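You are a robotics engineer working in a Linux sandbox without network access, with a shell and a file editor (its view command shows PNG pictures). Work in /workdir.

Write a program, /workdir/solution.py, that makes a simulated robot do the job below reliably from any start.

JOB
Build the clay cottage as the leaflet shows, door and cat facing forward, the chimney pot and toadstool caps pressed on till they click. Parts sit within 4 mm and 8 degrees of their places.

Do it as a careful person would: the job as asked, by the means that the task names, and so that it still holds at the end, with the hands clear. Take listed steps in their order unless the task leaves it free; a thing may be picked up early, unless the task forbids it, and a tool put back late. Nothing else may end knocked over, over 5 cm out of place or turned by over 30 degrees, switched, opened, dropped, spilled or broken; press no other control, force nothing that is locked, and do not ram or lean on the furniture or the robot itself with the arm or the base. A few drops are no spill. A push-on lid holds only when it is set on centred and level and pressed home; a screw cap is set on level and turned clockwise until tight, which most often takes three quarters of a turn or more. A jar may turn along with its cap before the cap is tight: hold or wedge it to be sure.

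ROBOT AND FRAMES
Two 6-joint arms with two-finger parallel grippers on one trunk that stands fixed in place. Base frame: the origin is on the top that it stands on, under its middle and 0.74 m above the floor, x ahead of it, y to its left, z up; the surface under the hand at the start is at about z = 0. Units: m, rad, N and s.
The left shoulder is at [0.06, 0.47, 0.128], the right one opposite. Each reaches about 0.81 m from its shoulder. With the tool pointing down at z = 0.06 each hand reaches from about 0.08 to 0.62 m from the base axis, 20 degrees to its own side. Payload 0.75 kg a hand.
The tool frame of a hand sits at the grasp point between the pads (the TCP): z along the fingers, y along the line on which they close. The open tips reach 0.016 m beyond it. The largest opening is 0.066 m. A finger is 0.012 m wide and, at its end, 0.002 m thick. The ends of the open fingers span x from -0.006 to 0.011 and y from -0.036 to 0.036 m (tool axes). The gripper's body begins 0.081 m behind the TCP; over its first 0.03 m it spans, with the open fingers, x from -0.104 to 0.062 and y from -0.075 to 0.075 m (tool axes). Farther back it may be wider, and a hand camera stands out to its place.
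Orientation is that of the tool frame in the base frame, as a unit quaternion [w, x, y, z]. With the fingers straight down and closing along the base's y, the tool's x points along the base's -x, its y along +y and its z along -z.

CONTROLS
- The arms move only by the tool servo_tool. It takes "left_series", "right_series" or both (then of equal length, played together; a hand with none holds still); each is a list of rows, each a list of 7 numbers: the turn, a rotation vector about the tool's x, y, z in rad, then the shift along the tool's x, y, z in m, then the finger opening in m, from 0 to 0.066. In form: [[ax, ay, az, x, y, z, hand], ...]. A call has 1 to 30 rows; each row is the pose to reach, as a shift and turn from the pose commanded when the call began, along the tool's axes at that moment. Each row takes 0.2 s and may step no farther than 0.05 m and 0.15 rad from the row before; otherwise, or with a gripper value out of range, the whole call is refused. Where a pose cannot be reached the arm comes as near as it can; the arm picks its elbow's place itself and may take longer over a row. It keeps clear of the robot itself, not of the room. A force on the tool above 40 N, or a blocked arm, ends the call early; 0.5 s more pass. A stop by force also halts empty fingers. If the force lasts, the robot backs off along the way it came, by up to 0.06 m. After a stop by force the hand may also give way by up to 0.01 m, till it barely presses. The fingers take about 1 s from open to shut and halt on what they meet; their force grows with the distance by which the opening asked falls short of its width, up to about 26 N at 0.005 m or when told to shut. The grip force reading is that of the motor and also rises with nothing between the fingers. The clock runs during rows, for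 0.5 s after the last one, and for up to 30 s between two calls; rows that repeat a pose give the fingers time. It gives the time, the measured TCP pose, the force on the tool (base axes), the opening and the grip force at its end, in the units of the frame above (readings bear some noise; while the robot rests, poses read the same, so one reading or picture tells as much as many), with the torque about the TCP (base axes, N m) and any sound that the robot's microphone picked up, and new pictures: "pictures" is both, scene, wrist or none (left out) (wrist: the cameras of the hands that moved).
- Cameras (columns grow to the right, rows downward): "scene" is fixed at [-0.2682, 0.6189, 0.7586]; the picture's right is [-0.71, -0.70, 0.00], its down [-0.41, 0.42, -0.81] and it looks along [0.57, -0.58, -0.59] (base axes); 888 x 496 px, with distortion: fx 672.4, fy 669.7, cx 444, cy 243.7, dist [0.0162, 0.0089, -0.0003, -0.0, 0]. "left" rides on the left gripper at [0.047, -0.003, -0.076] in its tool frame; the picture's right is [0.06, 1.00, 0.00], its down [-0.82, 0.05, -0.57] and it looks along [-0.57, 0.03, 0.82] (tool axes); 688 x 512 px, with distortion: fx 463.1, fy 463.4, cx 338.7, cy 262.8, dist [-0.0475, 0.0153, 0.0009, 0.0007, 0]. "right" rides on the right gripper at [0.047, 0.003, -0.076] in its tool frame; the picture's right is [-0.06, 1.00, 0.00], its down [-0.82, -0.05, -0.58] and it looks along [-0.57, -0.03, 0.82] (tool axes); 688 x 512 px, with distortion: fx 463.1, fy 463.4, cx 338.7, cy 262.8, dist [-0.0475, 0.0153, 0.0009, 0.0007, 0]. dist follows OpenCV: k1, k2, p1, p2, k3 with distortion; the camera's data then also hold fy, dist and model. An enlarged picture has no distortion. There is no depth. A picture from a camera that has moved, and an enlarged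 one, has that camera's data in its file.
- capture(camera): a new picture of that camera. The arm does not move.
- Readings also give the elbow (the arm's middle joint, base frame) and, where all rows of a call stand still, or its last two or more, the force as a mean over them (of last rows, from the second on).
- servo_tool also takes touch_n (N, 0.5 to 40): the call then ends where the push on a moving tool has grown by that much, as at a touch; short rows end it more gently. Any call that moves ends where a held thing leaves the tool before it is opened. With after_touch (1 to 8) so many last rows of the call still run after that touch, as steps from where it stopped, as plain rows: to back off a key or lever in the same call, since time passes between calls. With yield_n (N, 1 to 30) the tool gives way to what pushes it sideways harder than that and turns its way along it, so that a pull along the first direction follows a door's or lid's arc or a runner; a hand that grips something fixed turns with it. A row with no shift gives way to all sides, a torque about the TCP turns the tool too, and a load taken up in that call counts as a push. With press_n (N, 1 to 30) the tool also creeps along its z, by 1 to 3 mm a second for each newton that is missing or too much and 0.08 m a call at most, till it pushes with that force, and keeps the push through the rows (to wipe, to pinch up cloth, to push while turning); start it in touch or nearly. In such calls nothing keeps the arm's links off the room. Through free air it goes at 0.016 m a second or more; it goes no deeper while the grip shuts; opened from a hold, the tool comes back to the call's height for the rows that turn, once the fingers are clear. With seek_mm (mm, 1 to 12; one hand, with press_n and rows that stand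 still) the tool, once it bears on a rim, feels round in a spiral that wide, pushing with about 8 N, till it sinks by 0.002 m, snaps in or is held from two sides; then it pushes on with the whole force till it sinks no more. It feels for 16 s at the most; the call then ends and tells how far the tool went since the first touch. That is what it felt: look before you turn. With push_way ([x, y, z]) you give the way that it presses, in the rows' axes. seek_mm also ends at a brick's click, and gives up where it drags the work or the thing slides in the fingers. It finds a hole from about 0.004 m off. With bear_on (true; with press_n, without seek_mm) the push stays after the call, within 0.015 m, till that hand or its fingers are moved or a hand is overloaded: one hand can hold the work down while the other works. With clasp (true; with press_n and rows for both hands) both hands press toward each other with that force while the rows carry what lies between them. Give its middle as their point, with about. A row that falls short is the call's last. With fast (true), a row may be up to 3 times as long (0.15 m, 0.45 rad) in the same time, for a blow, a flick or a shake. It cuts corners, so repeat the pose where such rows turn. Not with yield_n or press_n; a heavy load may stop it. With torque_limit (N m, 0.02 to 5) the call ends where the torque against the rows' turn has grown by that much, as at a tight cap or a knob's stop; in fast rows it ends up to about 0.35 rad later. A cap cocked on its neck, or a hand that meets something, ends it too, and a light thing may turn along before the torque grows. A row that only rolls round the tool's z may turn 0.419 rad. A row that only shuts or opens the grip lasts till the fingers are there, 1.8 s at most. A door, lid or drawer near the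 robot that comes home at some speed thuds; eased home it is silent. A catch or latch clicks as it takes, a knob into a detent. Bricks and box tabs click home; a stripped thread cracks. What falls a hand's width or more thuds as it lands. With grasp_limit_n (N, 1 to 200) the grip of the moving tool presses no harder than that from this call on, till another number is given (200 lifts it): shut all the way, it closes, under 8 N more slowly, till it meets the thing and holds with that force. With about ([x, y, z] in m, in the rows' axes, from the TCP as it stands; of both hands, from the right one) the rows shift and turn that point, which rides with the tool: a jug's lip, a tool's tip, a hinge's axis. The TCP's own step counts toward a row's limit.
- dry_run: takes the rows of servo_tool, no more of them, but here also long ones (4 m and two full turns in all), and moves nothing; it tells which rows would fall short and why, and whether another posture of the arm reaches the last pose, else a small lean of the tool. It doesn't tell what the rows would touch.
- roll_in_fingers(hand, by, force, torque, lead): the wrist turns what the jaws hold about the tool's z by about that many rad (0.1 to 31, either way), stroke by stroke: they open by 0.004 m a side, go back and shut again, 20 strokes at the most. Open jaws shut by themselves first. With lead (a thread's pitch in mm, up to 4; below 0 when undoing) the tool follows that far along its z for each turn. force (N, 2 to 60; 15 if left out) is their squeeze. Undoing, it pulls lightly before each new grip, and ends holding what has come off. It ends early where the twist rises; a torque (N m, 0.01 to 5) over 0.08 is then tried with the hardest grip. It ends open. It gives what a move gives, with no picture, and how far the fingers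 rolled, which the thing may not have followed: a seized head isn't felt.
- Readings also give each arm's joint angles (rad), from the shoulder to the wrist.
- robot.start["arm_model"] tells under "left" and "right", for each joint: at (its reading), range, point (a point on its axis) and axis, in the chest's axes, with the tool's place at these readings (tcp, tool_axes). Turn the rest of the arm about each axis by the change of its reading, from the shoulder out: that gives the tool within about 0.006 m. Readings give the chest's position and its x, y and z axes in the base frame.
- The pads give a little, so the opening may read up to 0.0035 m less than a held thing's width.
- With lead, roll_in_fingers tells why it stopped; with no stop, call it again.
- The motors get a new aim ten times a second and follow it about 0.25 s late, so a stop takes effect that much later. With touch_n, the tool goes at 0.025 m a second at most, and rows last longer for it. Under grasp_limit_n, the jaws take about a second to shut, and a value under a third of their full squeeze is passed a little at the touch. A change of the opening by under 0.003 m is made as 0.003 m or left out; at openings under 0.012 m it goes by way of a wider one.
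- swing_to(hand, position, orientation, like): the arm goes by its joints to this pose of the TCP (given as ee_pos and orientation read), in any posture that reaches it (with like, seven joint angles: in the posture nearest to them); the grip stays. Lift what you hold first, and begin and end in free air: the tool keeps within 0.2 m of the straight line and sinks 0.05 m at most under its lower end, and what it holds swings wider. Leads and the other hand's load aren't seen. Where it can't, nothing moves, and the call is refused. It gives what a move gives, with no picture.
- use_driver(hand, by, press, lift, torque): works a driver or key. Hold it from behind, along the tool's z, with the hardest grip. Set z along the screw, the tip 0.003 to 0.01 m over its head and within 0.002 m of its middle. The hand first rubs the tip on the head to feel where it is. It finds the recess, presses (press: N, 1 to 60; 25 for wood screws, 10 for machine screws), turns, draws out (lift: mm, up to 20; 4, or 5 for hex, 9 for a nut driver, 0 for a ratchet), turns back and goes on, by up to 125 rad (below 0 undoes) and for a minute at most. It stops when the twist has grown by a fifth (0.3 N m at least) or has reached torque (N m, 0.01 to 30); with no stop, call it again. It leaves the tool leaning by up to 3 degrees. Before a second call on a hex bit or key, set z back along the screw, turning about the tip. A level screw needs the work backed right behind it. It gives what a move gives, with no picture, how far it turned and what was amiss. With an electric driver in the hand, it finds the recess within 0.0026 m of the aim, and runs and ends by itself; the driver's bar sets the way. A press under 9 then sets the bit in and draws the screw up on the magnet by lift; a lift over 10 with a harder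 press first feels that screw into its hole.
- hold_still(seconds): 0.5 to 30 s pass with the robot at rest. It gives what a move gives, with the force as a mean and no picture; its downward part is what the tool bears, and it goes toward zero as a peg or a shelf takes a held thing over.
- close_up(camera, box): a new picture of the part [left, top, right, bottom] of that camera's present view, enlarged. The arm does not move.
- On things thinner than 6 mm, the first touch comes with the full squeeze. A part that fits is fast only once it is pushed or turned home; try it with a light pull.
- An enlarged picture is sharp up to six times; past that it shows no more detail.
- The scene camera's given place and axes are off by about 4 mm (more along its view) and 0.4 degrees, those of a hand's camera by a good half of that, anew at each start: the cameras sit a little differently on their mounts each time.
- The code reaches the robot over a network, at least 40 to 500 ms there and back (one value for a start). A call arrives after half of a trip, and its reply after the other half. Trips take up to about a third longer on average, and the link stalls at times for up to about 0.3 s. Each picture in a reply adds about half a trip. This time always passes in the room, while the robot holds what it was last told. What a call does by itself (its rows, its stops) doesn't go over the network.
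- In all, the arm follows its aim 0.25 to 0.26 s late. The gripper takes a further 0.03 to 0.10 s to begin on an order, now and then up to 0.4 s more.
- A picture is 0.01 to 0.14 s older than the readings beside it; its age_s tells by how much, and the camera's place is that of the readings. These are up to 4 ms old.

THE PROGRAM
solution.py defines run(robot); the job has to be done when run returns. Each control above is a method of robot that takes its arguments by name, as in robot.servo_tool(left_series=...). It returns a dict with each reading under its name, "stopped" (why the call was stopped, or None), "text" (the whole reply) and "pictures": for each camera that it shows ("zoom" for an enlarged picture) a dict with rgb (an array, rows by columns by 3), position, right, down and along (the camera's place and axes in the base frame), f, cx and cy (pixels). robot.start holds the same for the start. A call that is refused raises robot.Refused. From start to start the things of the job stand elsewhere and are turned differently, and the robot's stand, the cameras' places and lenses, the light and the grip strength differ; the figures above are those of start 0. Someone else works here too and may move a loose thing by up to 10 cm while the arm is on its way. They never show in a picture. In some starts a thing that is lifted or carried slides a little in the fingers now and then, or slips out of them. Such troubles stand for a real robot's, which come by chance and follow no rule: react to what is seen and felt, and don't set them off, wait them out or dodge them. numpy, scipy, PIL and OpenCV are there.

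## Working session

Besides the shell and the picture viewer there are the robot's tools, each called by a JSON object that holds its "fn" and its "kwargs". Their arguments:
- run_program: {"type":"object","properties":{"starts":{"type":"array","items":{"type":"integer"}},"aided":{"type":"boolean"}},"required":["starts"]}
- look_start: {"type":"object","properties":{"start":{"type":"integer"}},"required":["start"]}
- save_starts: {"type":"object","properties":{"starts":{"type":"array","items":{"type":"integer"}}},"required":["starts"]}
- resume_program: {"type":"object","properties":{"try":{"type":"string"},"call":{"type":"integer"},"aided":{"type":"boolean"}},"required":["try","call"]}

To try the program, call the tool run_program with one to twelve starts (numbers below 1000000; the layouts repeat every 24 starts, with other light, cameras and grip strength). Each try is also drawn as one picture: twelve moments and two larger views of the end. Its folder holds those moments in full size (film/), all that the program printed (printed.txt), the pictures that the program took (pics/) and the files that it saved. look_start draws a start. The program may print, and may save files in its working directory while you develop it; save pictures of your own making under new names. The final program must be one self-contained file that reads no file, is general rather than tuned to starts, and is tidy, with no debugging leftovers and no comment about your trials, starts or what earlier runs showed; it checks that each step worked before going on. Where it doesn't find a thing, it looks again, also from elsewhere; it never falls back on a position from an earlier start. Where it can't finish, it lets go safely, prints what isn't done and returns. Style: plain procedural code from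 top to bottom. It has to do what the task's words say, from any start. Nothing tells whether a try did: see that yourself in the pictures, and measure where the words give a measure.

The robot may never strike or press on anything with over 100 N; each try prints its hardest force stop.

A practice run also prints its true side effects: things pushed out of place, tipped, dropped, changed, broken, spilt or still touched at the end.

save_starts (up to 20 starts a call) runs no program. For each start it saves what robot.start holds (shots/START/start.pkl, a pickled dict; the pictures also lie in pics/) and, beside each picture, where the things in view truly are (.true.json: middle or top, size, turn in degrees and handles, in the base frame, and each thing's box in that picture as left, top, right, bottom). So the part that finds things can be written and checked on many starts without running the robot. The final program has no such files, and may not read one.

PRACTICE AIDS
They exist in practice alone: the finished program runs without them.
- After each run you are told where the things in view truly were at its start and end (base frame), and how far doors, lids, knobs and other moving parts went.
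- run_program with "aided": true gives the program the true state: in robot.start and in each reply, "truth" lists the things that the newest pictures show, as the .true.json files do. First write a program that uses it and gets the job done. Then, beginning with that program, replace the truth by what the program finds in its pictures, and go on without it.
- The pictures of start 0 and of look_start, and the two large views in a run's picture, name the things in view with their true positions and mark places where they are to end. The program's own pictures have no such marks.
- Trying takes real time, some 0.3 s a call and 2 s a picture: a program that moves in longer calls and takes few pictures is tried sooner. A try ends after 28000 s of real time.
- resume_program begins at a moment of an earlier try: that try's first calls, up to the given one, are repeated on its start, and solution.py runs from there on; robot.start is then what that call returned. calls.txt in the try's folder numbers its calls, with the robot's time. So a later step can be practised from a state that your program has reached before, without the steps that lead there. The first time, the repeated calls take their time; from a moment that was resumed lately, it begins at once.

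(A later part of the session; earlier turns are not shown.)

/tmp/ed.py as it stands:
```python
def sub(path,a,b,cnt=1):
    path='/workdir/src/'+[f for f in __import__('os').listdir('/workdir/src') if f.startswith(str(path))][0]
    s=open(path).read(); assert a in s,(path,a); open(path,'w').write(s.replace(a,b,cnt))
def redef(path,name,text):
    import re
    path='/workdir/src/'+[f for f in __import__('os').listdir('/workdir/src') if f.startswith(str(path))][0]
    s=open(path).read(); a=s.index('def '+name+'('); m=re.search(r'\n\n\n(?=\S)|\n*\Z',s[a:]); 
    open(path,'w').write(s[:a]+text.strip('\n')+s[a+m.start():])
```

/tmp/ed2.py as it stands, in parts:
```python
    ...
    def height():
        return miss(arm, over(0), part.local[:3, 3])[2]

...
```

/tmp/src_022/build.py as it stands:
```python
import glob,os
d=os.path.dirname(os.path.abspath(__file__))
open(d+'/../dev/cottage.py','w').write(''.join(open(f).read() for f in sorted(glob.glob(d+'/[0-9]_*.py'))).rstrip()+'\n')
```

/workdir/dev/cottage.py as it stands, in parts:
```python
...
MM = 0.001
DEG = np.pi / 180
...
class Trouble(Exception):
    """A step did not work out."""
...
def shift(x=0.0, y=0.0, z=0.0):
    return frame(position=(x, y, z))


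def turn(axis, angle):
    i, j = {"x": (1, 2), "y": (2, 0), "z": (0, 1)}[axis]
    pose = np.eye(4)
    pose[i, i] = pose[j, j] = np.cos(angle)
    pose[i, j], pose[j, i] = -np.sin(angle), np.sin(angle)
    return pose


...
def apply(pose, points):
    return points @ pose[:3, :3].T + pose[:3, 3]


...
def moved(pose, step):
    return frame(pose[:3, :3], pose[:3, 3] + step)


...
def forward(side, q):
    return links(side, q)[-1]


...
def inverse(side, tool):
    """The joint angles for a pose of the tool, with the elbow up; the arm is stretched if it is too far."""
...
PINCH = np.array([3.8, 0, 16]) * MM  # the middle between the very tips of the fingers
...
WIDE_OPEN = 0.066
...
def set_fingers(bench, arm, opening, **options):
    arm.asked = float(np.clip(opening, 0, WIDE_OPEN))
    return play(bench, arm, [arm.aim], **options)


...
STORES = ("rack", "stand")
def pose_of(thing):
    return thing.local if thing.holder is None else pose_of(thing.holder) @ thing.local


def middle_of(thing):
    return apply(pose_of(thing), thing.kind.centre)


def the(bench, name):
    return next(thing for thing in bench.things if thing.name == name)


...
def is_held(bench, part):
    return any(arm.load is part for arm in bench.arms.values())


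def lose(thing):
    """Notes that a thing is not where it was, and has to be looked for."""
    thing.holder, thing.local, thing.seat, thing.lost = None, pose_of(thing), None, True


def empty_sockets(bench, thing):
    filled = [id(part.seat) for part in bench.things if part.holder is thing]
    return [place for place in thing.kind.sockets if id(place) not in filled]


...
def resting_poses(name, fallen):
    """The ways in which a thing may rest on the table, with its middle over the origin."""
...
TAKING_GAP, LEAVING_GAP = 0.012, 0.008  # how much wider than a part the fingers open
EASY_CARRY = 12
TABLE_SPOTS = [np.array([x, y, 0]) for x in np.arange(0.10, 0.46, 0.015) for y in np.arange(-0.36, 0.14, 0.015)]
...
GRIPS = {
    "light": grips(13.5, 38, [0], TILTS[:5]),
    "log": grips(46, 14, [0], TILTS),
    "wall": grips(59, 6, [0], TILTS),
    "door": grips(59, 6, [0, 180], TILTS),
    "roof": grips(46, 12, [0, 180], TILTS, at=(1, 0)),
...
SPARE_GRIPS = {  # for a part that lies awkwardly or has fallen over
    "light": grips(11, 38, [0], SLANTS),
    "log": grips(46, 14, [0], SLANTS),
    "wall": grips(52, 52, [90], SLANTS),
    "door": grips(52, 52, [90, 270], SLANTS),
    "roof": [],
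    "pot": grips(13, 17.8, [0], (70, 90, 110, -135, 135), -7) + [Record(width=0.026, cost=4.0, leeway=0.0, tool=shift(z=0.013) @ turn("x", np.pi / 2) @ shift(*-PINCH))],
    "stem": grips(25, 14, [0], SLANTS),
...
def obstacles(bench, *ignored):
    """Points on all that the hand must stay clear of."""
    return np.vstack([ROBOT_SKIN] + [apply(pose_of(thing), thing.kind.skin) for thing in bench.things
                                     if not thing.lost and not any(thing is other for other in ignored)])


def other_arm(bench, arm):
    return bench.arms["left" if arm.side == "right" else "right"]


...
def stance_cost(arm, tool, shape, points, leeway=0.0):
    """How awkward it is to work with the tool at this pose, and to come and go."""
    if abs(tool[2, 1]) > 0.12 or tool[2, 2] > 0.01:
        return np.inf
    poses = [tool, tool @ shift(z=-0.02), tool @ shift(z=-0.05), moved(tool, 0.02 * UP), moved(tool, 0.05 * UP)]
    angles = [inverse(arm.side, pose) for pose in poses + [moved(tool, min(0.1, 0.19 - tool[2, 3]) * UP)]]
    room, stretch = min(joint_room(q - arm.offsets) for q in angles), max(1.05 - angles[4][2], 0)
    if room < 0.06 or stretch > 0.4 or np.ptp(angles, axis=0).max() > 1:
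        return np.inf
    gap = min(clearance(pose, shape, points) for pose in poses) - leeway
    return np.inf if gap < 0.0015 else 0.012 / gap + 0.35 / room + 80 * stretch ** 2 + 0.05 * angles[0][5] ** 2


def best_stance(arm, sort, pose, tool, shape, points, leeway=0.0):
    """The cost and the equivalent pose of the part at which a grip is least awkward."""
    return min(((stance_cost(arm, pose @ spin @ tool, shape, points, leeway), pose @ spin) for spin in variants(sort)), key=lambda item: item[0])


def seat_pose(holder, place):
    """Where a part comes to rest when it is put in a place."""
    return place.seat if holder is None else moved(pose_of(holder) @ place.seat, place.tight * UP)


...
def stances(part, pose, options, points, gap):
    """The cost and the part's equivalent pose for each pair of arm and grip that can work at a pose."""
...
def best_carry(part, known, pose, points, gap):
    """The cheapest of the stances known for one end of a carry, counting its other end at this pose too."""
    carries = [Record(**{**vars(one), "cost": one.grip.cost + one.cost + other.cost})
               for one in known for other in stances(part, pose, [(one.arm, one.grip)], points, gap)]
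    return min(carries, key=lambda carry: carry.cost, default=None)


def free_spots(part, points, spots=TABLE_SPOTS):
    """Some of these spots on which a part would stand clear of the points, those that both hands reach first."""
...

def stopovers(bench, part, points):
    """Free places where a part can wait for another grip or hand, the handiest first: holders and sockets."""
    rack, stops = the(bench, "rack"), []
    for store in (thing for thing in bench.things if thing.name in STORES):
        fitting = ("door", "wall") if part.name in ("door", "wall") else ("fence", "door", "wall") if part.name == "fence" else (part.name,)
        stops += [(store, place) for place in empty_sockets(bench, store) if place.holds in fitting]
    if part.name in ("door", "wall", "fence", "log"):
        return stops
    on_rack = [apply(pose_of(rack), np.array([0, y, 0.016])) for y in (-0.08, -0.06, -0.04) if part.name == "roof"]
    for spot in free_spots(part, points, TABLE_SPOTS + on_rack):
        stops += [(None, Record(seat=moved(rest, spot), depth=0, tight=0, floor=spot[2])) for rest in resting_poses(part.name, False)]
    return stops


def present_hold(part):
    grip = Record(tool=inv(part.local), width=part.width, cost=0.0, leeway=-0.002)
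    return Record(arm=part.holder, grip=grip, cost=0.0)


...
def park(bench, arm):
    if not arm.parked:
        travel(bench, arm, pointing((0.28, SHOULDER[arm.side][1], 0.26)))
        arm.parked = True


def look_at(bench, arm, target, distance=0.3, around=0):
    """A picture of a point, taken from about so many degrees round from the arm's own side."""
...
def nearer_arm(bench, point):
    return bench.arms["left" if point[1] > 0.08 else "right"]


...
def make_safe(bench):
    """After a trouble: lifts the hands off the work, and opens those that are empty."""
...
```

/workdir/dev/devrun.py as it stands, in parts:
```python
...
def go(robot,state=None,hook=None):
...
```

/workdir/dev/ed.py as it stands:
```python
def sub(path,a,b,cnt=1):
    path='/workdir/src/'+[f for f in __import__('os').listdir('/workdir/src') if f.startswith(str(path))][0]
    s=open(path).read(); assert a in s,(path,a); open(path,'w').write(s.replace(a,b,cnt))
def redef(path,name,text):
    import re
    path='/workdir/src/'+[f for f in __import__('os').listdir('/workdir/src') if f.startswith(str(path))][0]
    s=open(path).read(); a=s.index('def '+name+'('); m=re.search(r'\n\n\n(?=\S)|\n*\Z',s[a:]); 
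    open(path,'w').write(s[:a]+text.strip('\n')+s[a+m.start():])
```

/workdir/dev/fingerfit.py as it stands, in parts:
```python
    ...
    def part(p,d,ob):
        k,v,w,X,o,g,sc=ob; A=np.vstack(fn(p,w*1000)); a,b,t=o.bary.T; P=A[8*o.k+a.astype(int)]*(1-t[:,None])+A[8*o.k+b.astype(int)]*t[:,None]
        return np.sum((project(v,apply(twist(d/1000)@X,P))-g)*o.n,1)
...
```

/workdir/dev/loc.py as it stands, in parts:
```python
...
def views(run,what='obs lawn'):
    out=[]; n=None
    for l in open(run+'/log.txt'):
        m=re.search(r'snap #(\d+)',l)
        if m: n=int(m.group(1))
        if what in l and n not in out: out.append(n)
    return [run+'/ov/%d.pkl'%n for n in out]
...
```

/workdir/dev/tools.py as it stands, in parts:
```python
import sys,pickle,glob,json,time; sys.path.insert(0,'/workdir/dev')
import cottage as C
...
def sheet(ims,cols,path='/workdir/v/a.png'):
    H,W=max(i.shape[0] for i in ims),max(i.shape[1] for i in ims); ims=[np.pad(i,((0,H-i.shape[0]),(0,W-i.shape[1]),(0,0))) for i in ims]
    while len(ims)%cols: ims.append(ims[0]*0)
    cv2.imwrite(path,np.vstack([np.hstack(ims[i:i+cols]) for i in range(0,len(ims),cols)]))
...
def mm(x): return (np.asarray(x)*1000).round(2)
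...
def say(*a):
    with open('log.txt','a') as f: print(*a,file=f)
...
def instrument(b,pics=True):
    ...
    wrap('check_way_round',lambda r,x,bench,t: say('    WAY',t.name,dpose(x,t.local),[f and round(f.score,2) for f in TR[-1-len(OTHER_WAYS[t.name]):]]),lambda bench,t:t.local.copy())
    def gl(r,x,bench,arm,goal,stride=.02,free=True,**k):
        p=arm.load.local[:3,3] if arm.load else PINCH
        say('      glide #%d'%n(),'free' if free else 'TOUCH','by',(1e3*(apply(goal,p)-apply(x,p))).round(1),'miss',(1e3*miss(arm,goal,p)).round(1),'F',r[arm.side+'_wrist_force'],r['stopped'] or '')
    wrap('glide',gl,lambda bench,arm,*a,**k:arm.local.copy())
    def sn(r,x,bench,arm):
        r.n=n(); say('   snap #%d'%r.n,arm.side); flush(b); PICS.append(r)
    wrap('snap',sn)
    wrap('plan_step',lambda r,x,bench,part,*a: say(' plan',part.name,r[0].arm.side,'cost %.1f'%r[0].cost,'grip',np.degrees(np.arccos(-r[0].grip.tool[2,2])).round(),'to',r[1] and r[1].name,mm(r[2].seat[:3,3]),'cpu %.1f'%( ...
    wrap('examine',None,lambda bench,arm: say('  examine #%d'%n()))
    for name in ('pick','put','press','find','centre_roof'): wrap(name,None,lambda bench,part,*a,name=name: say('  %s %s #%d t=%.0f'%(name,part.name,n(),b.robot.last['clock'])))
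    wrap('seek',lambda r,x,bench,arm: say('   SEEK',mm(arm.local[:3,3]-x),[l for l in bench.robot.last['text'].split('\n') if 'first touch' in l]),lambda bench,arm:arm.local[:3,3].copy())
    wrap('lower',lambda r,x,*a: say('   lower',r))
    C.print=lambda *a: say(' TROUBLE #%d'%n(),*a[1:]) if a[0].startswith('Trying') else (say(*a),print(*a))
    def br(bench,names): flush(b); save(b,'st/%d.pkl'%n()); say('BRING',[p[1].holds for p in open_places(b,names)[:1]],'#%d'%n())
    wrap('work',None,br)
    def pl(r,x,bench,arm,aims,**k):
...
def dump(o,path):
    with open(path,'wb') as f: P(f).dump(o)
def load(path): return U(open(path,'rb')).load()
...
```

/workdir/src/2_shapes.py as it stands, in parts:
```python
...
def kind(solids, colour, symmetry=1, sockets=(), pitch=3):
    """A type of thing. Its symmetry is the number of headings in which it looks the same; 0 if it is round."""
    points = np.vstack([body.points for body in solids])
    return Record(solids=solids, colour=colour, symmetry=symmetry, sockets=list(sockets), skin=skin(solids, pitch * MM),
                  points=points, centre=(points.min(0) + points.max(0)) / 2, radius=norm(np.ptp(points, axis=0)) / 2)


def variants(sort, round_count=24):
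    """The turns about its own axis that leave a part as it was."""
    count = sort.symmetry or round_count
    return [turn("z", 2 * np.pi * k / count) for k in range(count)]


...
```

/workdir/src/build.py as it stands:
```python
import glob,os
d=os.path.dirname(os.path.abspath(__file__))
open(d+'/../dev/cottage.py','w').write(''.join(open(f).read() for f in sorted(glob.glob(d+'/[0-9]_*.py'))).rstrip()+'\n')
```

```bash
cd /workdir; cat > /tmp/e.py <<'E'
import sys; sys.path.insert(0,'/workdir/dev')
from ed import *
redef(6,'grips','''
def grips(height, width, headings, tilts, cost=0.0, at=(0, 0), rolls=(0,)):
    """Ways to hold a part: the tool's pose in the part's frame, with the fingertips at this height."""
    return [Record(width=width * MM, cost=cost + (tilt / 25) ** 2, leeway=0.0,
                   tool=shift(at[0] * MM, at[1] * MM, height * MM) @ turn("z", heading * DEG) @ turn("y", np.pi - tilt * DEG)
                   @ turn("z", roll * DEG) @ shift(*-PINCH))
            for heading, tilt, roll in product(headings, tilts, rolls)]
''')
sub(6,''' + [Record(width=0.026, cost=4.0, leeway=0.0, tool=shift(z=0.013) @ turn("x", np.pi / 2) @ shift(*-PINCH))],''',''' + grips(13, 26, [0], [90], -7, rolls=(-90, 90)),''')
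sub(6,'''    if abs(tool[2, 1]) > 0.12 or tool[2, 2] > 0.01:
        return np.inf
''','''    glance = (tool @ arm.mount)[2, 2]
    if tool[2, 2] > 0.01 or glance > 0.05:
        return np.inf
''')
sub(6,''' + 0.05 * angles[0][5] ** 2
''',''' + 0.05 * angles[0][5] ** 2 + 8 * max(glance + 0.4, 0)
''')
redef(6,'best_stance','''
def best_stance(arm, sort, pose, tool, shape, points, leeway=0.0):
    """The cost and the equivalent pose of the part at which a grip is least awkward. The fingers close about level."""
    poses = [pose @ spin for spin in variants(sort) if abs((pose @ spin @ tool)[2, 1]) < (0.7 if sort.symmetry else 0.14)]
    return min(((stance_cost(arm, pose @ tool, shape, points, leeway), pose) for pose in poses), key=lambda item: item[0], default=(np.inf, pose))
''')
redef(6,'stopovers','''
def table_stops(part, points, rests, spots=TABLE_SPOTS):
    return [(None, Record(seat=moved(rest, spot), depth=0, tight=0, floor=spot[2])) for spot in free_spots(part, points, spots) for rest in rests]


def stopovers(bench, part, points):
    """Free places where a part can wait for another grip or hand, the handiest first: holders and sockets."""
    fitting = ("door", "wall") if part.name in ("door", "wall") else ("fence", "door", "wall") if part.name == "fence" else (part.name,)
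    stops = [(store, place) for store in bench.things if store.name in STORES for place in empty_sockets(bench, store) if place.holds in fitting]
    if part.name in ("door", "wall", "fence", "log"):
        return stops
    on_rack = [apply(pose_of(the(bench, "rack")), np.array([0, y, 0.016])) for y in (-0.08, -0.06, -0.04) if part.name == "roof"]
    return table_stops(part, points, resting_poses(part.name, False), TABLE_SPOTS + on_rack)
''')
redef(6,'plan_step','''
def by_stopovers(part, taking, leaving, stops, points):
    """Routes from these stances through a stopover to those: each one's cost and first carry, and where that goes."""
    routes = []
    for tried, (store, stop) in enumerate(stops if taking and leaving else ()):
        if tried >= 6 and any(route.cost < EASY_CARRY + tried / 2 for route in routes):
            break
        second = best_carry(part, leaving, seat_pose(store, stop), points, TAKING_GAP)
        first = second and best_carry(part, taking, seat_pose(store, stop), points, LEAVING_GAP)
        routes += [Record(cost=first.cost + second.cost + 2, carry=first, holder=store, place=stop)] if first else []
    return routes


def plan_step(bench, part, holder, place, avoid=None):
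    """The next carry of a part toward its place: straight there, or to a stopover, or round where it lies."""
    points, goal = obstacles(bench, part), seat_pose(holder, place)
    for choice in (GRIPS[part.name], GRIPS[part.name] + SPARE_GRIPS[part.name]):
        options = list(product(bench.arms.values(), choice))
        taking = [present_hold(part)] if is_held(bench, part) else stances(part, pose_of(part), options, points, TAKING_GAP)
        direct = best_carry(part, taking, goal, points, LEAVING_GAP)
        routes = [Record(cost=direct.cost, carry=direct, holder=holder, place=place)] if direct else []
        if not direct or direct.cost > EASY_CARRY or place is avoid:
            routes += by_stopovers(part, taking, stances(part, goal, options, points, LEAVING_GAP), stopovers(bench, part, points), points)
        if routes:
            break
    if not routes and pose_of(part)[2, 2] < 0.7:
        ends = (stances(part, seat_pose(*stop), options, points, LEAVING_GAP) for stop in stopovers(bench, part, points))
        rests = [rest for rest in resting_poses(part.name, True) if rest[2, 2] < 0.7]
        routes = by_stopovers(part, taking, next(filter(None, ends), []), table_stops(part, points, rests), points)
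    if not routes:
        raise Trouble("no hand can carry the " + part.name + " to its place")
    best = min(routes, key=lambda route: route.cost + 100 * (route.place is avoid))
    return best.carry, best.holder, best.place
''')
E
python3 /tmp/e.py; python3 src/build.py; cat > /tmp/p.py <<'E'
import os; os.environ['OMP_NUM_THREADS']=os.environ['OPENBLAS_NUM_THREADS']='1'
import sys; sys.path.insert(0,'/workdir/dev')
from tools import *
for f in sys.argv[1:]:
    arms,things=load('/workdir/runs/'+f+'.pkl'); b=Record(arms=arms,things=things); p=the(b,'pot'); r=the(b,'roof')
    for k in range(3):
        t0=time.time()
        try: c,h,s=plan_step(b,p,r,r.kind.sockets[0])
        except Trouble as e: print(f,e,time.time()-t0); break
        print(f,mm(middle_of(p)),round(heading(p.local)),c.arm.side,'%.1f'%c.cost,mm(c.grip.width),np.degrees(np.arccos(-c.grip.tool[2,2])).round(),h and h.name,mm(s.seat[:3,3]),'%.0fs'%(time.time()-t0))
        if h: break
        p.local=s.seat
E
python3 /tmp/p.py 024_start15/st/373 024_start17/st/417 024_start22/st/387; grep -n "roof" runs/024_start19/log.txt | head -20; sed -n '/put roof/,/TROUBLE.*left/p' runs/024_start19/log.txt | cut -c1-200 | head -60
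```

```text
024_start15/st/373 [ 380.64 -154.9     8.69] 45 right 9.5 17.8 70.0 None [ 93.5  -11.26   9.5 ] 18s
024_start15/st/373 [100.    0.    9.5] 60 left 6.1 17.8 55.0 roof [36.  30.  40.4] 2s
024_start17/st/417 [ 212.38 -465.2     8.69] 10 right 10.0 17.8 70.0 None [87.   0.   9.5] 17s
024_start17/st/417 [100.    0.    9.5] 0 right 5.5 17.8 55.0 roof [36.  30.  40.4] 3s
024_start22/st/387 [ 583.47 -344.24    8.9 ] 159 right 13.3 26.0 90.0 None [93.5   3.74  9.5 ] 18s
024_start22/st/387 [100.   15.    9.5] 60 left 6.0 17.8 55.0 roof [36.  30.  40.4] 2s
15:survey [('lawn', [244.0, -121.0], -86), ('rack', [216.0, 140.0], 1), ('stand', [226.0, -340.0], 1), ('roof', [478.0, 246.0], 43), ('leaflet', [556.0, -114.0], 1), ('cap', [402.0, -447.0], -7), ('cap', [376.0, -294.0], -1), ('cat', [426.0, -170.0], 123), ('pot', [305.0, -425.0], -127), ('light', [396.0, 5.0], 1), ('stem', [137.0, -363.0], -5), ('stem', [132.0, -185.0], -15)]
427:BRING ['roof'] #353
429:    obs roof s0.64 n243 sh0.62 st1.8 [-1.5 -0.4 -1. ] [-0.3  0.   0.2] 
430:    WAY roof [-1.4 -0.5 -1.2] [-0.4 -0.1  0.2] [0.64, 0.54]
431: plan roof left cost 3.4 grip 30.0 to lawn [-25.   15.   66.5] cpu 0.1
434:  pick roof #359 t=545
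436:    obs roof s0.64 n301 sh0.37 st1.9 [-1.4 -1.6  1.7] [0.5 0.5 0.2] 
443:    load roof True w11.6 | 0.59 [ 0.2  0.  -0.4] [-0.  -0.3 -0.2] | 0.59 [ 0.2  0.  -0.5] [-0.  -0.4 -0.2]
444:  put roof #369 t=558
446:    load roof False w11.6 | 0.20 [ 0.3  0.3 -0.3] [-0.3 -0.2 -0.2] | 0.56 [ 0.1  0.1 -6.6] [ 0.1 -0.2 -0. ]
447: TROUBLE #373 the roof may have slid in the fingers
448:BRING ['roof'] #373
452:    SIDE roof True [-0.   0.2 -6.5] [0.  0.2 0.1] [0.37, 1.14, 1.22, 1.22, 1.21]
453: plan roof left cost 0.9 grip 30.0 to lawn [-25.   15.   66.5] cpu 0.0
454:  put roof #378 t=573
457:BRING ['roof'] #379
458: TROUBLE #379 the roof has left the fingers
459:BRING ['roof'] #381
460:  find roof #381 t=578
463:    obs roof s0.15 n153 sh0.39 st0.9 [0.3 1.8 0. ] [ 0.  -0.   0.2] 
  put roof #369 t=558
   snap #373 left
    load roof False w11.6 | 0.20 [ 0.3  0.3 -0.3] [-0.3 -0.2 -0.2] | 0.56 [ 0.1  0.1 -6.6] [ 0.1 -0.2 -0. ]
 TROUBLE #373 the roof may have slid in the fingers
BRING ['roof'] #373
  examine #373
   snap #376 left
   snap #377 right
    SIDE roof True [-0.   0.2 -6.5] [0.  0.2 0.1] [0.37, 1.14, 1.22, 1.22, 1.21]
 plan roof left cost 0.9 grip 30.0 to lawn [-25.   15.   66.5] cpu 0.0
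  put roof #378 t=573
   STOPPED #379 swing_to stopped (left hand): the held thing left the tool; the commanded pose is now the measured one None
 TROUBLE #379 the left hand was stopped: stopped (left hand): the held thing left the tool; the commanded pose is now the measured one
```

```bash
cd /workdir; cat > dev/dropdata.py <<'E'
"""Practice only: lets parts fall in mid-carry and saves views of where they land."""
from tools import *
def hook(b):
    rnd=np.random.default_rng(int(os.getcwd().split('start')[-1])); swing0=C.swing; C.inspect=lambda b:None
    quota={'light':[1],'log':[0,1,0,1],'door':[1],'wall':[0,1,0],'roof':[1],'pot':[1],'stem':[0,1],'cap':[1,1],'cat':[1],'fence':[1,0]}
    goal={}; carry0=C.carry; virtual=[]; os.makedirs('dr',exist_ok=True); cnt=[0]
    def carry(bench,part,holder,place):
        if id(part) not in goal: goal[id(part)]=[holder,place,quota[part.name].pop(0)]
        return carry0(bench,part,holder,place)
    C.carry=carry
    def swing(bench,arm,tool):
        p=arm.load
        if p is None or not goal[id(p)][2]: return swing0(bench,arm,tool)
        q1=inverse(arm.side,tool)-arm.offsets
        if norm(tool[:2,3]-arm.local[:2,3])<.03: return swing0(bench,arm,tool)
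        f=min(rnd.uniform(.05,1.25),1)
        swing0(bench,arm,forward(arm.side,arm.q+f*(q1-arm.q)+arm.offsets))
        C.lose(p); arm.load=None; last=middle_of(p); C.set_fingers(bench,arm,WIDE_OPEN); r=bench.robot.hold_still(seconds=1.5); say('DROP',p.name,f,mm(last),r.get('heard'))
        for v in virtual: bench.things[:]=[t for t in bench.things if t is not v]
        C.make_safe(bench); a=nearer_arm(bench,last); park(bench,other_arm(bench,a)); views=[]; truths=[]
        for around,d in ((0,.34),(-65,.28),(65,.28)):
            try: v=look_at(bench,a,last*[1,1,0],d,around)
            except Trouble: continue
            views.append(Record(**{**vars(v),'maps':{},'rgb':v.rgb.clip(0,255).astype(np.uint8),'free':v.free.astype(np.uint8)})); truths+=bench.robot.last.get('truth') or []
        dump((bench.arms,bench.things,p,views,truths),'dr/%02d_%s.pkl'%(cnt[0],p.name)); cnt[0]+=1
        p.holder,p.seat=goal[id(p)][:2]; p.local=p.seat.seat; p.clicked=True; virtual.append(p)
        bench.things+=[v for v in virtual if v is not p]
        raise Trouble('dropped on purpose')
    C.swing=swing
E
cat > solution.py <<'E'
import sys; sys.path.insert(0,'/workdir/dev')
import devrun, dropdata
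def run(robot): devrun.go(robot,hook=dropdata.hook)
E
```

```text
(no output)
```

{"fn": "run_program", "kwargs": {"starts": [15,17,21,22], "aided": true}}

```text
start 15: the program ran to its end; ended at 876 s after 517 calls; force stops 0; side effects: none; picture: runs/025_start15/film.png
truly, at the start (base frame, m): cottage lawn middle [0.223, -0.088, 0.008], turned 13.0 degrees; battery tea light middle [0.321, 0.084, 0.018], turned 3.0 degrees; blue door wall middle [0.215, 0.054, 0.039], turned 0.0 degrees; window wall middle [0.215, 0.089, 0.039], turned 0.0 degrees; window wall middle [0.215, 0.123, 0.039], turned 0.0 degrees; window wall middle [0.215, 0.157, 0.039], turned 0.0 degrees; corner log middle [0.196, -0.296, 0.039], turned -90.0 degrees; corner log middle [0.196, -0.34, 0.039], turned -90.0 degrees; corner log middle [0.244, -0.296, 0.039], turned -90.0 degrees; corner log middle [0.244, -0.34, 0.039], turned -90.0 degrees; cottage roof middle [0.441, 0.22, 0.028], turned 144.0 degrees; toadstool stem middle [0.314, -0.448, 0.023], turned -95.0 degrees; toadstool stem middle [0.273, -0.22, 0.023], turned -62.0 degrees; picket fence middle [0.215, 0.225, 0.024], turned 0.0 degrees; picket fence middle [0.215, 0.191, 0.024], turned 0.0 degrees; cat figure middle [0.338, -0.24, 0.026], turned -100.0 degrees
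truly, at the end (base frame, m): cottage lawn middle [0.223, -0.088, 0.008], turned 13.0 degrees; battery tea light middle [0.204, -0.069, 0.034], turned 52.0 degrees; blue door wall middle [0.204, 0.008, 0.018], turned 17.0 degrees; window wall middle [0.188, -0.045, 0.039], turned -167.0 degrees; window wall middle [0.121, 0.036, 0.012], turned 113.0 degrees; window wall middle [0.23, -0.07, 0.039], turned -77.0 degrees; corner log middle [0.154, 0.042, 0.007], turned -120.0 degrees; corner log middle [0.167, -0.122, 0.039], turned -108.0 degrees; corner log middle [0.329, -0.166, 0.007], turned -107.0 degrees; corner log middle [0.238, -0.106, 0.039], turned -122.0 degrees; cottage roof middle [0.392, 0.163, 0.028], turned 128.0 degrees; toadstool stem middle [0.292, -0.068, 0.028], turned -44.0 degrees; toadstool stem middle [0.261, -0.267, 0.007], turned -80.0 degrees; picket fence middle [0.252, -0.145, 0.024], turned 13.0 degrees; picket fence middle [0.113, -0.179, 0.003], turned 87.0 degrees; cat figure middle [0.431, -0.1, 0.01], turned -70.0 degrees
The cottage is built.
calls 517 clock 876.0

start 17: the program ran to its end; ended at 2482 s after 1441 calls; force stops 0; side effects: none; picture: runs/025_start17/film.png
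truly, at the start (base frame, m): cottage lawn middle [0.178, -0.155, 0.008], turned 71.0 degrees; battery tea light middle [0.394, 0.147, 0.018], turned -118.0 degrees; blue door wall middle [0.265, 0.004, 0.039], turned 0.0 degrees; window wall middle [0.265, 0.039, 0.039], turned 0.0 degrees; window wall middle [0.265, 0.073, 0.039], turned 0.0 degrees; window wall middle [0.265, 0.107, 0.039], turned 0.0 degrees; corner log middle [0.246, -0.346, 0.039], turned -90.0 degrees; corner log middle [0.246, -0.39, 0.039], turned -90.0 degrees; corner log middle [0.294, -0.346, 0.039], turned -90.0 degrees; corner log middle [0.294, -0.39, 0.039], turned -90.0 degrees; cottage roof middle [0.429, -0.195, 0.028], turned -84.0 degrees; toadstool stem middle [0.521, -0.451, 0.023], turned -94.0 degrees; toadstool stem middle [0.297, -0.316, 0.023], turned -134.0 degrees; picket fence middle [0.265, 0.175, 0.024], turned 0.0 degrees; picket fence middle [0.265, 0.141, 0.024], turned 0.0 degrees; cat figure middle [0.383, -0.441, 0.026], turned -75.0 degrees
truly, at the end (base frame, m): cottage lawn middle [0.167, -0.148, 0.008], turned 74.0 degrees; battery tea light middle [0.102, 0.046, 0.018], turned 169.0 degrees; blue door wall middle [0.193, -0.112, 0.022], turned 80.0 degrees; window wall middle [0.109, -0.157, 0.039], turned -106.0 degrees; window wall middle [0.167, 0.024, 0.003], turned -31.0 degrees; window wall middle [0.156, -0.136, 0.039], turned 164.0 degrees; corner log middle [0.097, -0.355, 0.007], turned -127.0 degrees; corner log middle [0.17, -0.213, 0.039], turned -92.0 degrees; corner log middle [0.201, -0.175, 0.05], turned -100.0 degrees; corner log middle [0.19, -0.147, 0.039], turned -117.0 degrees; cottage roof middle [0.29, -0.171, 0.032],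 turned 24.0 degrees; toadstool stem middle [0.297, -0.019, 0.007], turned -88.0 degrees; toadstool stem middle [0.184, -0.076, 0.029], turned 153.0 degrees; picket fence middle [0.024, -0.296, 0.003], turned -145.0 degrees; picket fence middle [0.257, -0.107, 0.019], turned 25.0 degrees; cat figure middle [0.379, -0.357, 0.01], turned 147.0 degrees
Stopping, because the tries are used up
Not done: fence
calls 1441 clock 2481.8

start 21: the program ran to its end; ended at 1378 s after 1321 calls; force stops 0; side effects: none; picture: runs/025_start21/film.png
truly, at the start (base frame, m): cottage lawn middle [0.188, -0.143, 0.008], turned 104.0 degrees; blue door wall middle [0.265, 0.004, 0.039], turned 0.0 degrees; window wall middle [0.265, 0.039, 0.039], turned 0.0 degrees; window wall middle [0.265, 0.073, 0.039], turned 0.0 degrees; window wall middle [0.265, 0.107, 0.039], turned 0.0 degrees; corner log middle [0.246, -0.346, 0.039], turned -90.0 degrees; corner log middle [0.246, -0.39, 0.039], turned -90.0 degrees; corner log middle [0.294, -0.346, 0.039], turned -90.0 degrees; corner log middle [0.294, -0.39, 0.039], turned -90.0 degrees; cottage roof middle [0.538, 0.144, 0.028], turned 179.0 degrees; toadstool stem middle [0.368, -0.366, 0.023], turned 172.0 degrees; toadstool stem middle [0.419, -0.471, 0.023], turned 179.0 degrees; picket fence middle [0.265, 0.175, 0.024], turned 0.0 degrees; cat figure middle [0.167, -0.393, 0.026], turned 67.0 degrees; chimney pot middle [0.385, -0.318, 0.009], turned -116.0 degrees; toadstool cap middle [0.373, -0.171, 0.009], turned 12.0 degrees
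truly, at the end (base frame, m): cottage lawn middle [0.188, -0.143, 0.008], turned 104.0 degrees; battery tea light middle [0.155, 0.049, 0.018], turned -112.0 degrees; blue door wall middle [0.277, -0.061, 0.004], turned 12.0 degrees; window wall middle [0.145, -0.18, 0.039], turned -76.0 degrees; window wall middle [0.206, -0.168, 0.032], turned 19.0 degrees; window wall middle [0.171, -0.137, 0.039], turned 14.0 degrees; corner log middle [0.196, -0.318, 0.007], turned 10.0 degrees; corner log middle [0.224, -0.203, 0.042], turned -133.0 degrees; corner log middle [0.197, -0.181, 0.021], turned 179.0 degrees; corner log middle [0.206, -0.127, 0.039], turned -122.0 degrees; cottage roof middle [0.268, 0.015, 0.044], turned 57.0 degrees; toadstool stem middle [0.167, -0.075, 0.028], turned -133.0 degrees; toadstool stem middle [0.414, -0.393, 0.007], turned -164.0 degrees; picket fence middle [0.265, 0.141, 0.024], turned 0.0 degrees; cat figure middle [0.167, -0.393, 0.026], turned 67.0 degrees; chimney pot middle [0.291, -0.151, 0.009], turned -146.0 degrees
Stopping, because the tries are used up
Not done: fence, fence, cat
calls 957 clock 1377.8

start 22: the program ran to its end; ended at 1361 s after 756 calls; force stops 0; side effects: none; picture: runs/025_start22/film.png
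truly, at the start (base frame, m): cottage lawn middle [0.147, -0.13, 0.008], turned -92.0 degrees; battery tea light middle [0.096, 0.041, 0.018], turned 139.0 degrees; blue door wall middle [0.215, 0.054, 0.039], turned 0.0 degrees; window wall middle [0.215, 0.089, 0.039], turned 0.0 degrees; window wall middle [0.215, 0.123, 0.039], turned 0.0 degrees; window wall middle [0.215, 0.157, 0.039], turned 0.0 degrees; corner log middle [0.196, -0.296, 0.039], turned -90.0 degrees; corner log middle [0.196, -0.34, 0.039], turned -90.0 degrees; corner log middle [0.244, -0.296, 0.039], turned -90.0 degrees; corner log middle [0.244, -0.34, 0.039], turned -90.0 degrees; cottage roof middle [0.341, 0.278, 0.028], turned 104.0 degrees; toadstool stem middle [0.355, -0.255, 0.023], turned 73.0 degrees; toadstool stem middle [0.398, -0.404, 0.023], turned -26.0 degrees; picket fence middle [0.215, 0.225, 0.024], turned 0.0 degrees; picket fence middle [0.215, 0.191, 0.024], turned 0.0 degrees; cat figure middle [0.404, -0.274, 0.026], turned 65.0 degrees
truly, at the end (base frame, m): cottage lawn middle [0.147, -0.13, 0.008], turned -92.0 degrees; battery tea light middle [0.142, -0.013, 0.025], turned -180.0 degrees; blue door wall middle [0.156, -0.12, 0.02], turned -168.0 degrees; window wall middle [0.214, 0.055, 0.039], turned 0.0 degrees; window wall middle [0.215, 0.123, 0.039], turned 0.0 degrees; window wall middle [0.215, 0.157, 0.039], turned 0.0 degrees; corner log middle [0.219, -0.264, 0.019], turned -149.0 degrees; corner log middle [0.125, -0.065, 0.039], turned -81.0 degrees; corner log middle [0.278, -0.208, 0.007], turned -67.0 degrees; corner log middle [0.126, -0.14, 0.039], turned -106.0 degrees; cottage roof middle [0.341, 0.278, 0.028], turned 104.0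 degrees; toadstool stem middle [0.355, -0.255, 0.023], turned 73.0 degrees; toadstool stem middle [0.398, -0.404, 0.023], turned -26.0 degrees; picket fence middle [0.215, 0.191, 0.024], turned 0.0 degrees; cat figure middle [0.404, -0.274, 0.026], turned 65.0 degrees; chimney pot middle [0.572, -0.353, 0.009], turned -22.0 degrees
Stopping, because the tries are used up
Not done: wall, wall, wall, fence, fence, roof, cap, cap, cat, pot, stem, stem
calls 756 clock 1361.2
```

```bash
cd /workdir; for d in runs/025_*; do echo == $d; ls $d/dr | tr '\n' ' '; echo; grep "DROP" $d/log.txt | cut -c1-90; grep TROUBLE $d/log.txt | grep -v purpose | sed 's/#[0-9]* //' | sort | uniq -c; done; python3 - <<'E'
import sys; sys.path.insert(0,'/workdir/dev')
from tools import *
arms,things,p,views,truths=load(sorted(glob.glob('/workdir/runs/025_start15/dr/*.pkl'))[1])
print([t for t in truths if 'log' in t['name']][:4])
E
```

```text
== runs/025_start15
00_light.pkl 01_log.pkl 02_log.pkl 03_door.pkl 04_wall.pkl 05_roof.pkl 06_pot.pkl 07_stem.pkl 08_cap.pkl 09_cap.pkl 10_cat.pkl 11_fence.pkl 
DROP light 0.8812920415581829 [215.51 -58.39  71.41] None
DROP log 1 [152.78 -49.36 132.19] None
DROP log 0.463288109351428 [ 264.82 -175.96  148.61] None
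DROP door 0.10380581082850257 [213.28  44.31  89.09] None
DROP wall 0.7359167084404772 [179.09 -28.98 122.4 ] None
DROP roof 0.22549451206831705 [394.94 176.6   57.97] None
DROP pot 0.9125256522505655 [126.65  -5.25 114.19] None
DROP stem 0.46442780489100766 [ 288.03 -124.9   120.06] None
DROP cap 0.5984116107306455 [156.8  -91.52 122.71] None
DROP cap 1 [292.15 -63.97  97.96] None
DROP cat 0.9877592333264368 [ 302.87 -120.81   81.4 ] None
DROP fence 1 [ 176.3  -160.42  111.57] None
      1  TROUBLE something is in the way of the wall
== runs/025_start17
00_light.pkl 01_log.pkl 02_log.pkl 03_door.pkl 04_wall.pkl 05_roof.pkl 06_pot.pkl 07_stem.pkl 08_cap.pkl 09_cap.pkl 10_cat.pkl 11_fence.pkl 
DROP light 1 [129.25  30.09 119.6 ] None
DROP log 0.24316770940292837 [ 222.57 -305.53  131.49] None
DROP log 0.7192934568388306 [ 200.45 -178.64  134.29] None
DROP door 0.4916959299971255 [227.94 -80.86 117.13] None
DROP wall 0.3079303562741221 [208.37   9.07 112.02] None
DROP roof 0.5129888451070381 [ 274.96 -154.3   108.64] None
DROP pot 0.5637973989123302 [ 272.69 -205.77  100.72] None
DROP stem 0.7836117301987767 [ 258.18 -108.74  114.45] None
DROP cap 0.9336630446159438 [167.27 -86.64  94.27] None
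DROP cap 0.06834758791605386 [ 430.69 -329.08   43.25] None
DROP cat 0.3548490965511671 [ 377.84 -318.29   68.2 ] None
DROP fence 0.7749750254767162 [ 258.45 -160.21   70.92] None
      1  TROUBLE the lawn is not where it was
     23  TROUBLE the lawn is nowhere to be seen
      1  TROUBLE the right hand was stopped: stopped (right hand): the held thing left the tool; the commanded pose is now the measured one
      1  TROUBLE the stem may have slid in the fingers
== runs/025_start21
00_light.pkl 01_log.pkl 02_log.pkl 03_door.pkl 04_wall.pkl 05_roof.pkl 06_pot.pkl 07_stem.pkl 08_cap.pkl 09_cap.pkl 
DROP light 0.9873411065809652 [146.47  48.48  88.38] None
DROP log 0.7770164354851616 [ 181.62 -241.6    88.58] None
DROP log 0.9017614284901102 [ 160.19 -160.91  131.27] None
DROP door 0.15691744750665074 [261.29  -6.56 129.6 ] None
DROP wall 0.8068572990486852 [ 200.02 -142.21  139.83] None
DROP roof 1 [264.04  14.39  78.5 ] None
DROP pot 0.5580862068317073 [ 231.58 -205.6   106.01] None
DROP stem 0.18488370001681076 [ 407.97 -381.34  145.12] None
DROP cap 1 [165.84 -75.77 100.83] None
DROP cap 0.8611786219060482 [159.1  -97.22 123.49] None
      1  TROUBLE the door may have slid in the fingers
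     28  TROUBLE there is no free way for the right hand
== runs/025_start22
00_light.pkl 01_log.pkl 02_log.pkl 03_door.pkl 
DROP light 0.4896162985184913 [142.3  -21.16  66.91] None
DROP log 0.2891544552500995 [ 220.09 -231.74   94.67] None
DROP log 0.1562700479135347 [ 250.74 -270.02   84.94] None
DROP door 0.8338300251211039 [148.59 -75.14 117.54] None
      1  TROUBLE something is in the way of the wall
     20  TROUBLE the lawn is not where it was
      6  TROUBLE the wall may have slid in the fingers
[{'name': 'corner log', 'centre': [0.155, 0.042, 0.007], 'size': [0.014, 0.014, 0.068], 'yaw': -116.0, 'tilt': 90, 'foot_top_z': [-0.003, 0.017]}, {'name': 'corner log', 'centre': [0.167, -0.122, 0.039], 'size': [0.014, 0.014, 0.068], 'yaw': -108.0, 'tilt': 0, 'foot_top_z': [0.005, 0.073]}, {'name': 'corner log', 'centre': [0.244, -0.296, 0.039], 'size': [0.014, 0.014, 0.068], 'yaw': -90.0, 'tilt': 0, 'foot_top_z': [0.005, 0.073]}, {'name': 'corner log', 'centre': [0.244, -0.34, 0.039], 'size': [0.014, 0.014, 0.068], 'yaw': -90.0, 'tilt': 0, 'foot_top_z': [0.005, 0.073]}]
```

```bash
cd /workdir; grep -n -B22 -A12 "STOPPED" runs/025_start17/log.txt | cut -c1-170; grep -n -B14 -m1 "no free way" runs/025_start21/log.txt | cut -c1-170; python3 - <<'E'
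import sys; sys.path.insert(0,'/workdir/dev')
from tools import *
ims=[]
for f in sorted(glob.glob('/workdir/runs/025_start1[57]/dr/*.pkl')):
    arms,things,p,views,truths=load(f)
    im=cv2.resize(views[0].rgb[:400,:,::-1],None,fx=.5,fy=.5,interpolation=cv2.INTER_AREA).copy(); cv2.putText(im,f[-21:-4],(3,14),0,.45,(0,0,255),1); ims.append(im)
sheet(ims,5)
E
```

```text
798-BRING ['fence'] #895
799-  find lawn #895 t=1546
800-   snap #897 right
801-   snap #899 right
802-   snap #901 right
803-   snap #904 left
804-   snap #906 left
805-   snap #908 left
806-   snap #910 left
807-   snap #912 left
808-   snap #915 right
809-   snap #917 right
810-   snap #919 right
811-   snap #921 right
812-   snap #923 right
813-   snap #925 right
814-   snap #927 right
815-   snap #929 right
816-   snap #931 right
817- TROUBLE #931 the lawn is nowhere to be seen
818-BRING ['fence'] #931
819-  find lawn #931 t=1611
820:   STOPPED #932 swing_to stopped (right hand): the held thing left the tool; the commanded pose is now the measured one thud, thud
821- TROUBLE #932 the right hand was stopped: stopped (right hand): the held thing left the tool; the commanded pose is now the measured one
822-BRING ['fence'] #932
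823-  find lawn #932 t=1614
824-   snap #934 right
825-   snap #936 right
826-   snap #938 right
827-   snap #941 left
828-   snap #943 left
829-   snap #945 left
830-   snap #947 left
831-   snap #949 left
832-   snap #952 right
449-    load cap True w30.8 | 0.60 [0.7 0.2 0.1] [-0.   0.1 -0. ] | 0.60 [0.6 0.2 0.1] [-0.   1.1 -0. ]
450-  put cap #434 t=691
451-DROP cap 0.8611786219060482 [159.1  -97.22 123.49] None
452-      glide #439 TOUCH by [ 0.  0. 45.] miss [-0.1 -0.5 -0.8] F [0.4, 0.6, -3.7] 
453-   snap #441 right
454-   snap #443 right
455-   snap #445 right
456- TROUBLE #445 dropped on purpose
457-BRING ['cat'] #445
458-   snap #447 right
459-    obs cat s0.43 n80 sh0.51 st0.5 [-0.   0.1  0.2] [0.1 0.  0.1] 
460-    WAY cat [ 0.5 -0.2  1.1] [-0.3 -0.1 -1.1] [0.32, 0.18, 0.21, 0.17]
461- plan cat right cost 5.6 grip 20.0 to lawn [ 68. -50.   5.] cpu 0.2
462-  pick cat #448 t=710
463: TROUBLE #471 there is no free way for the right hand
```

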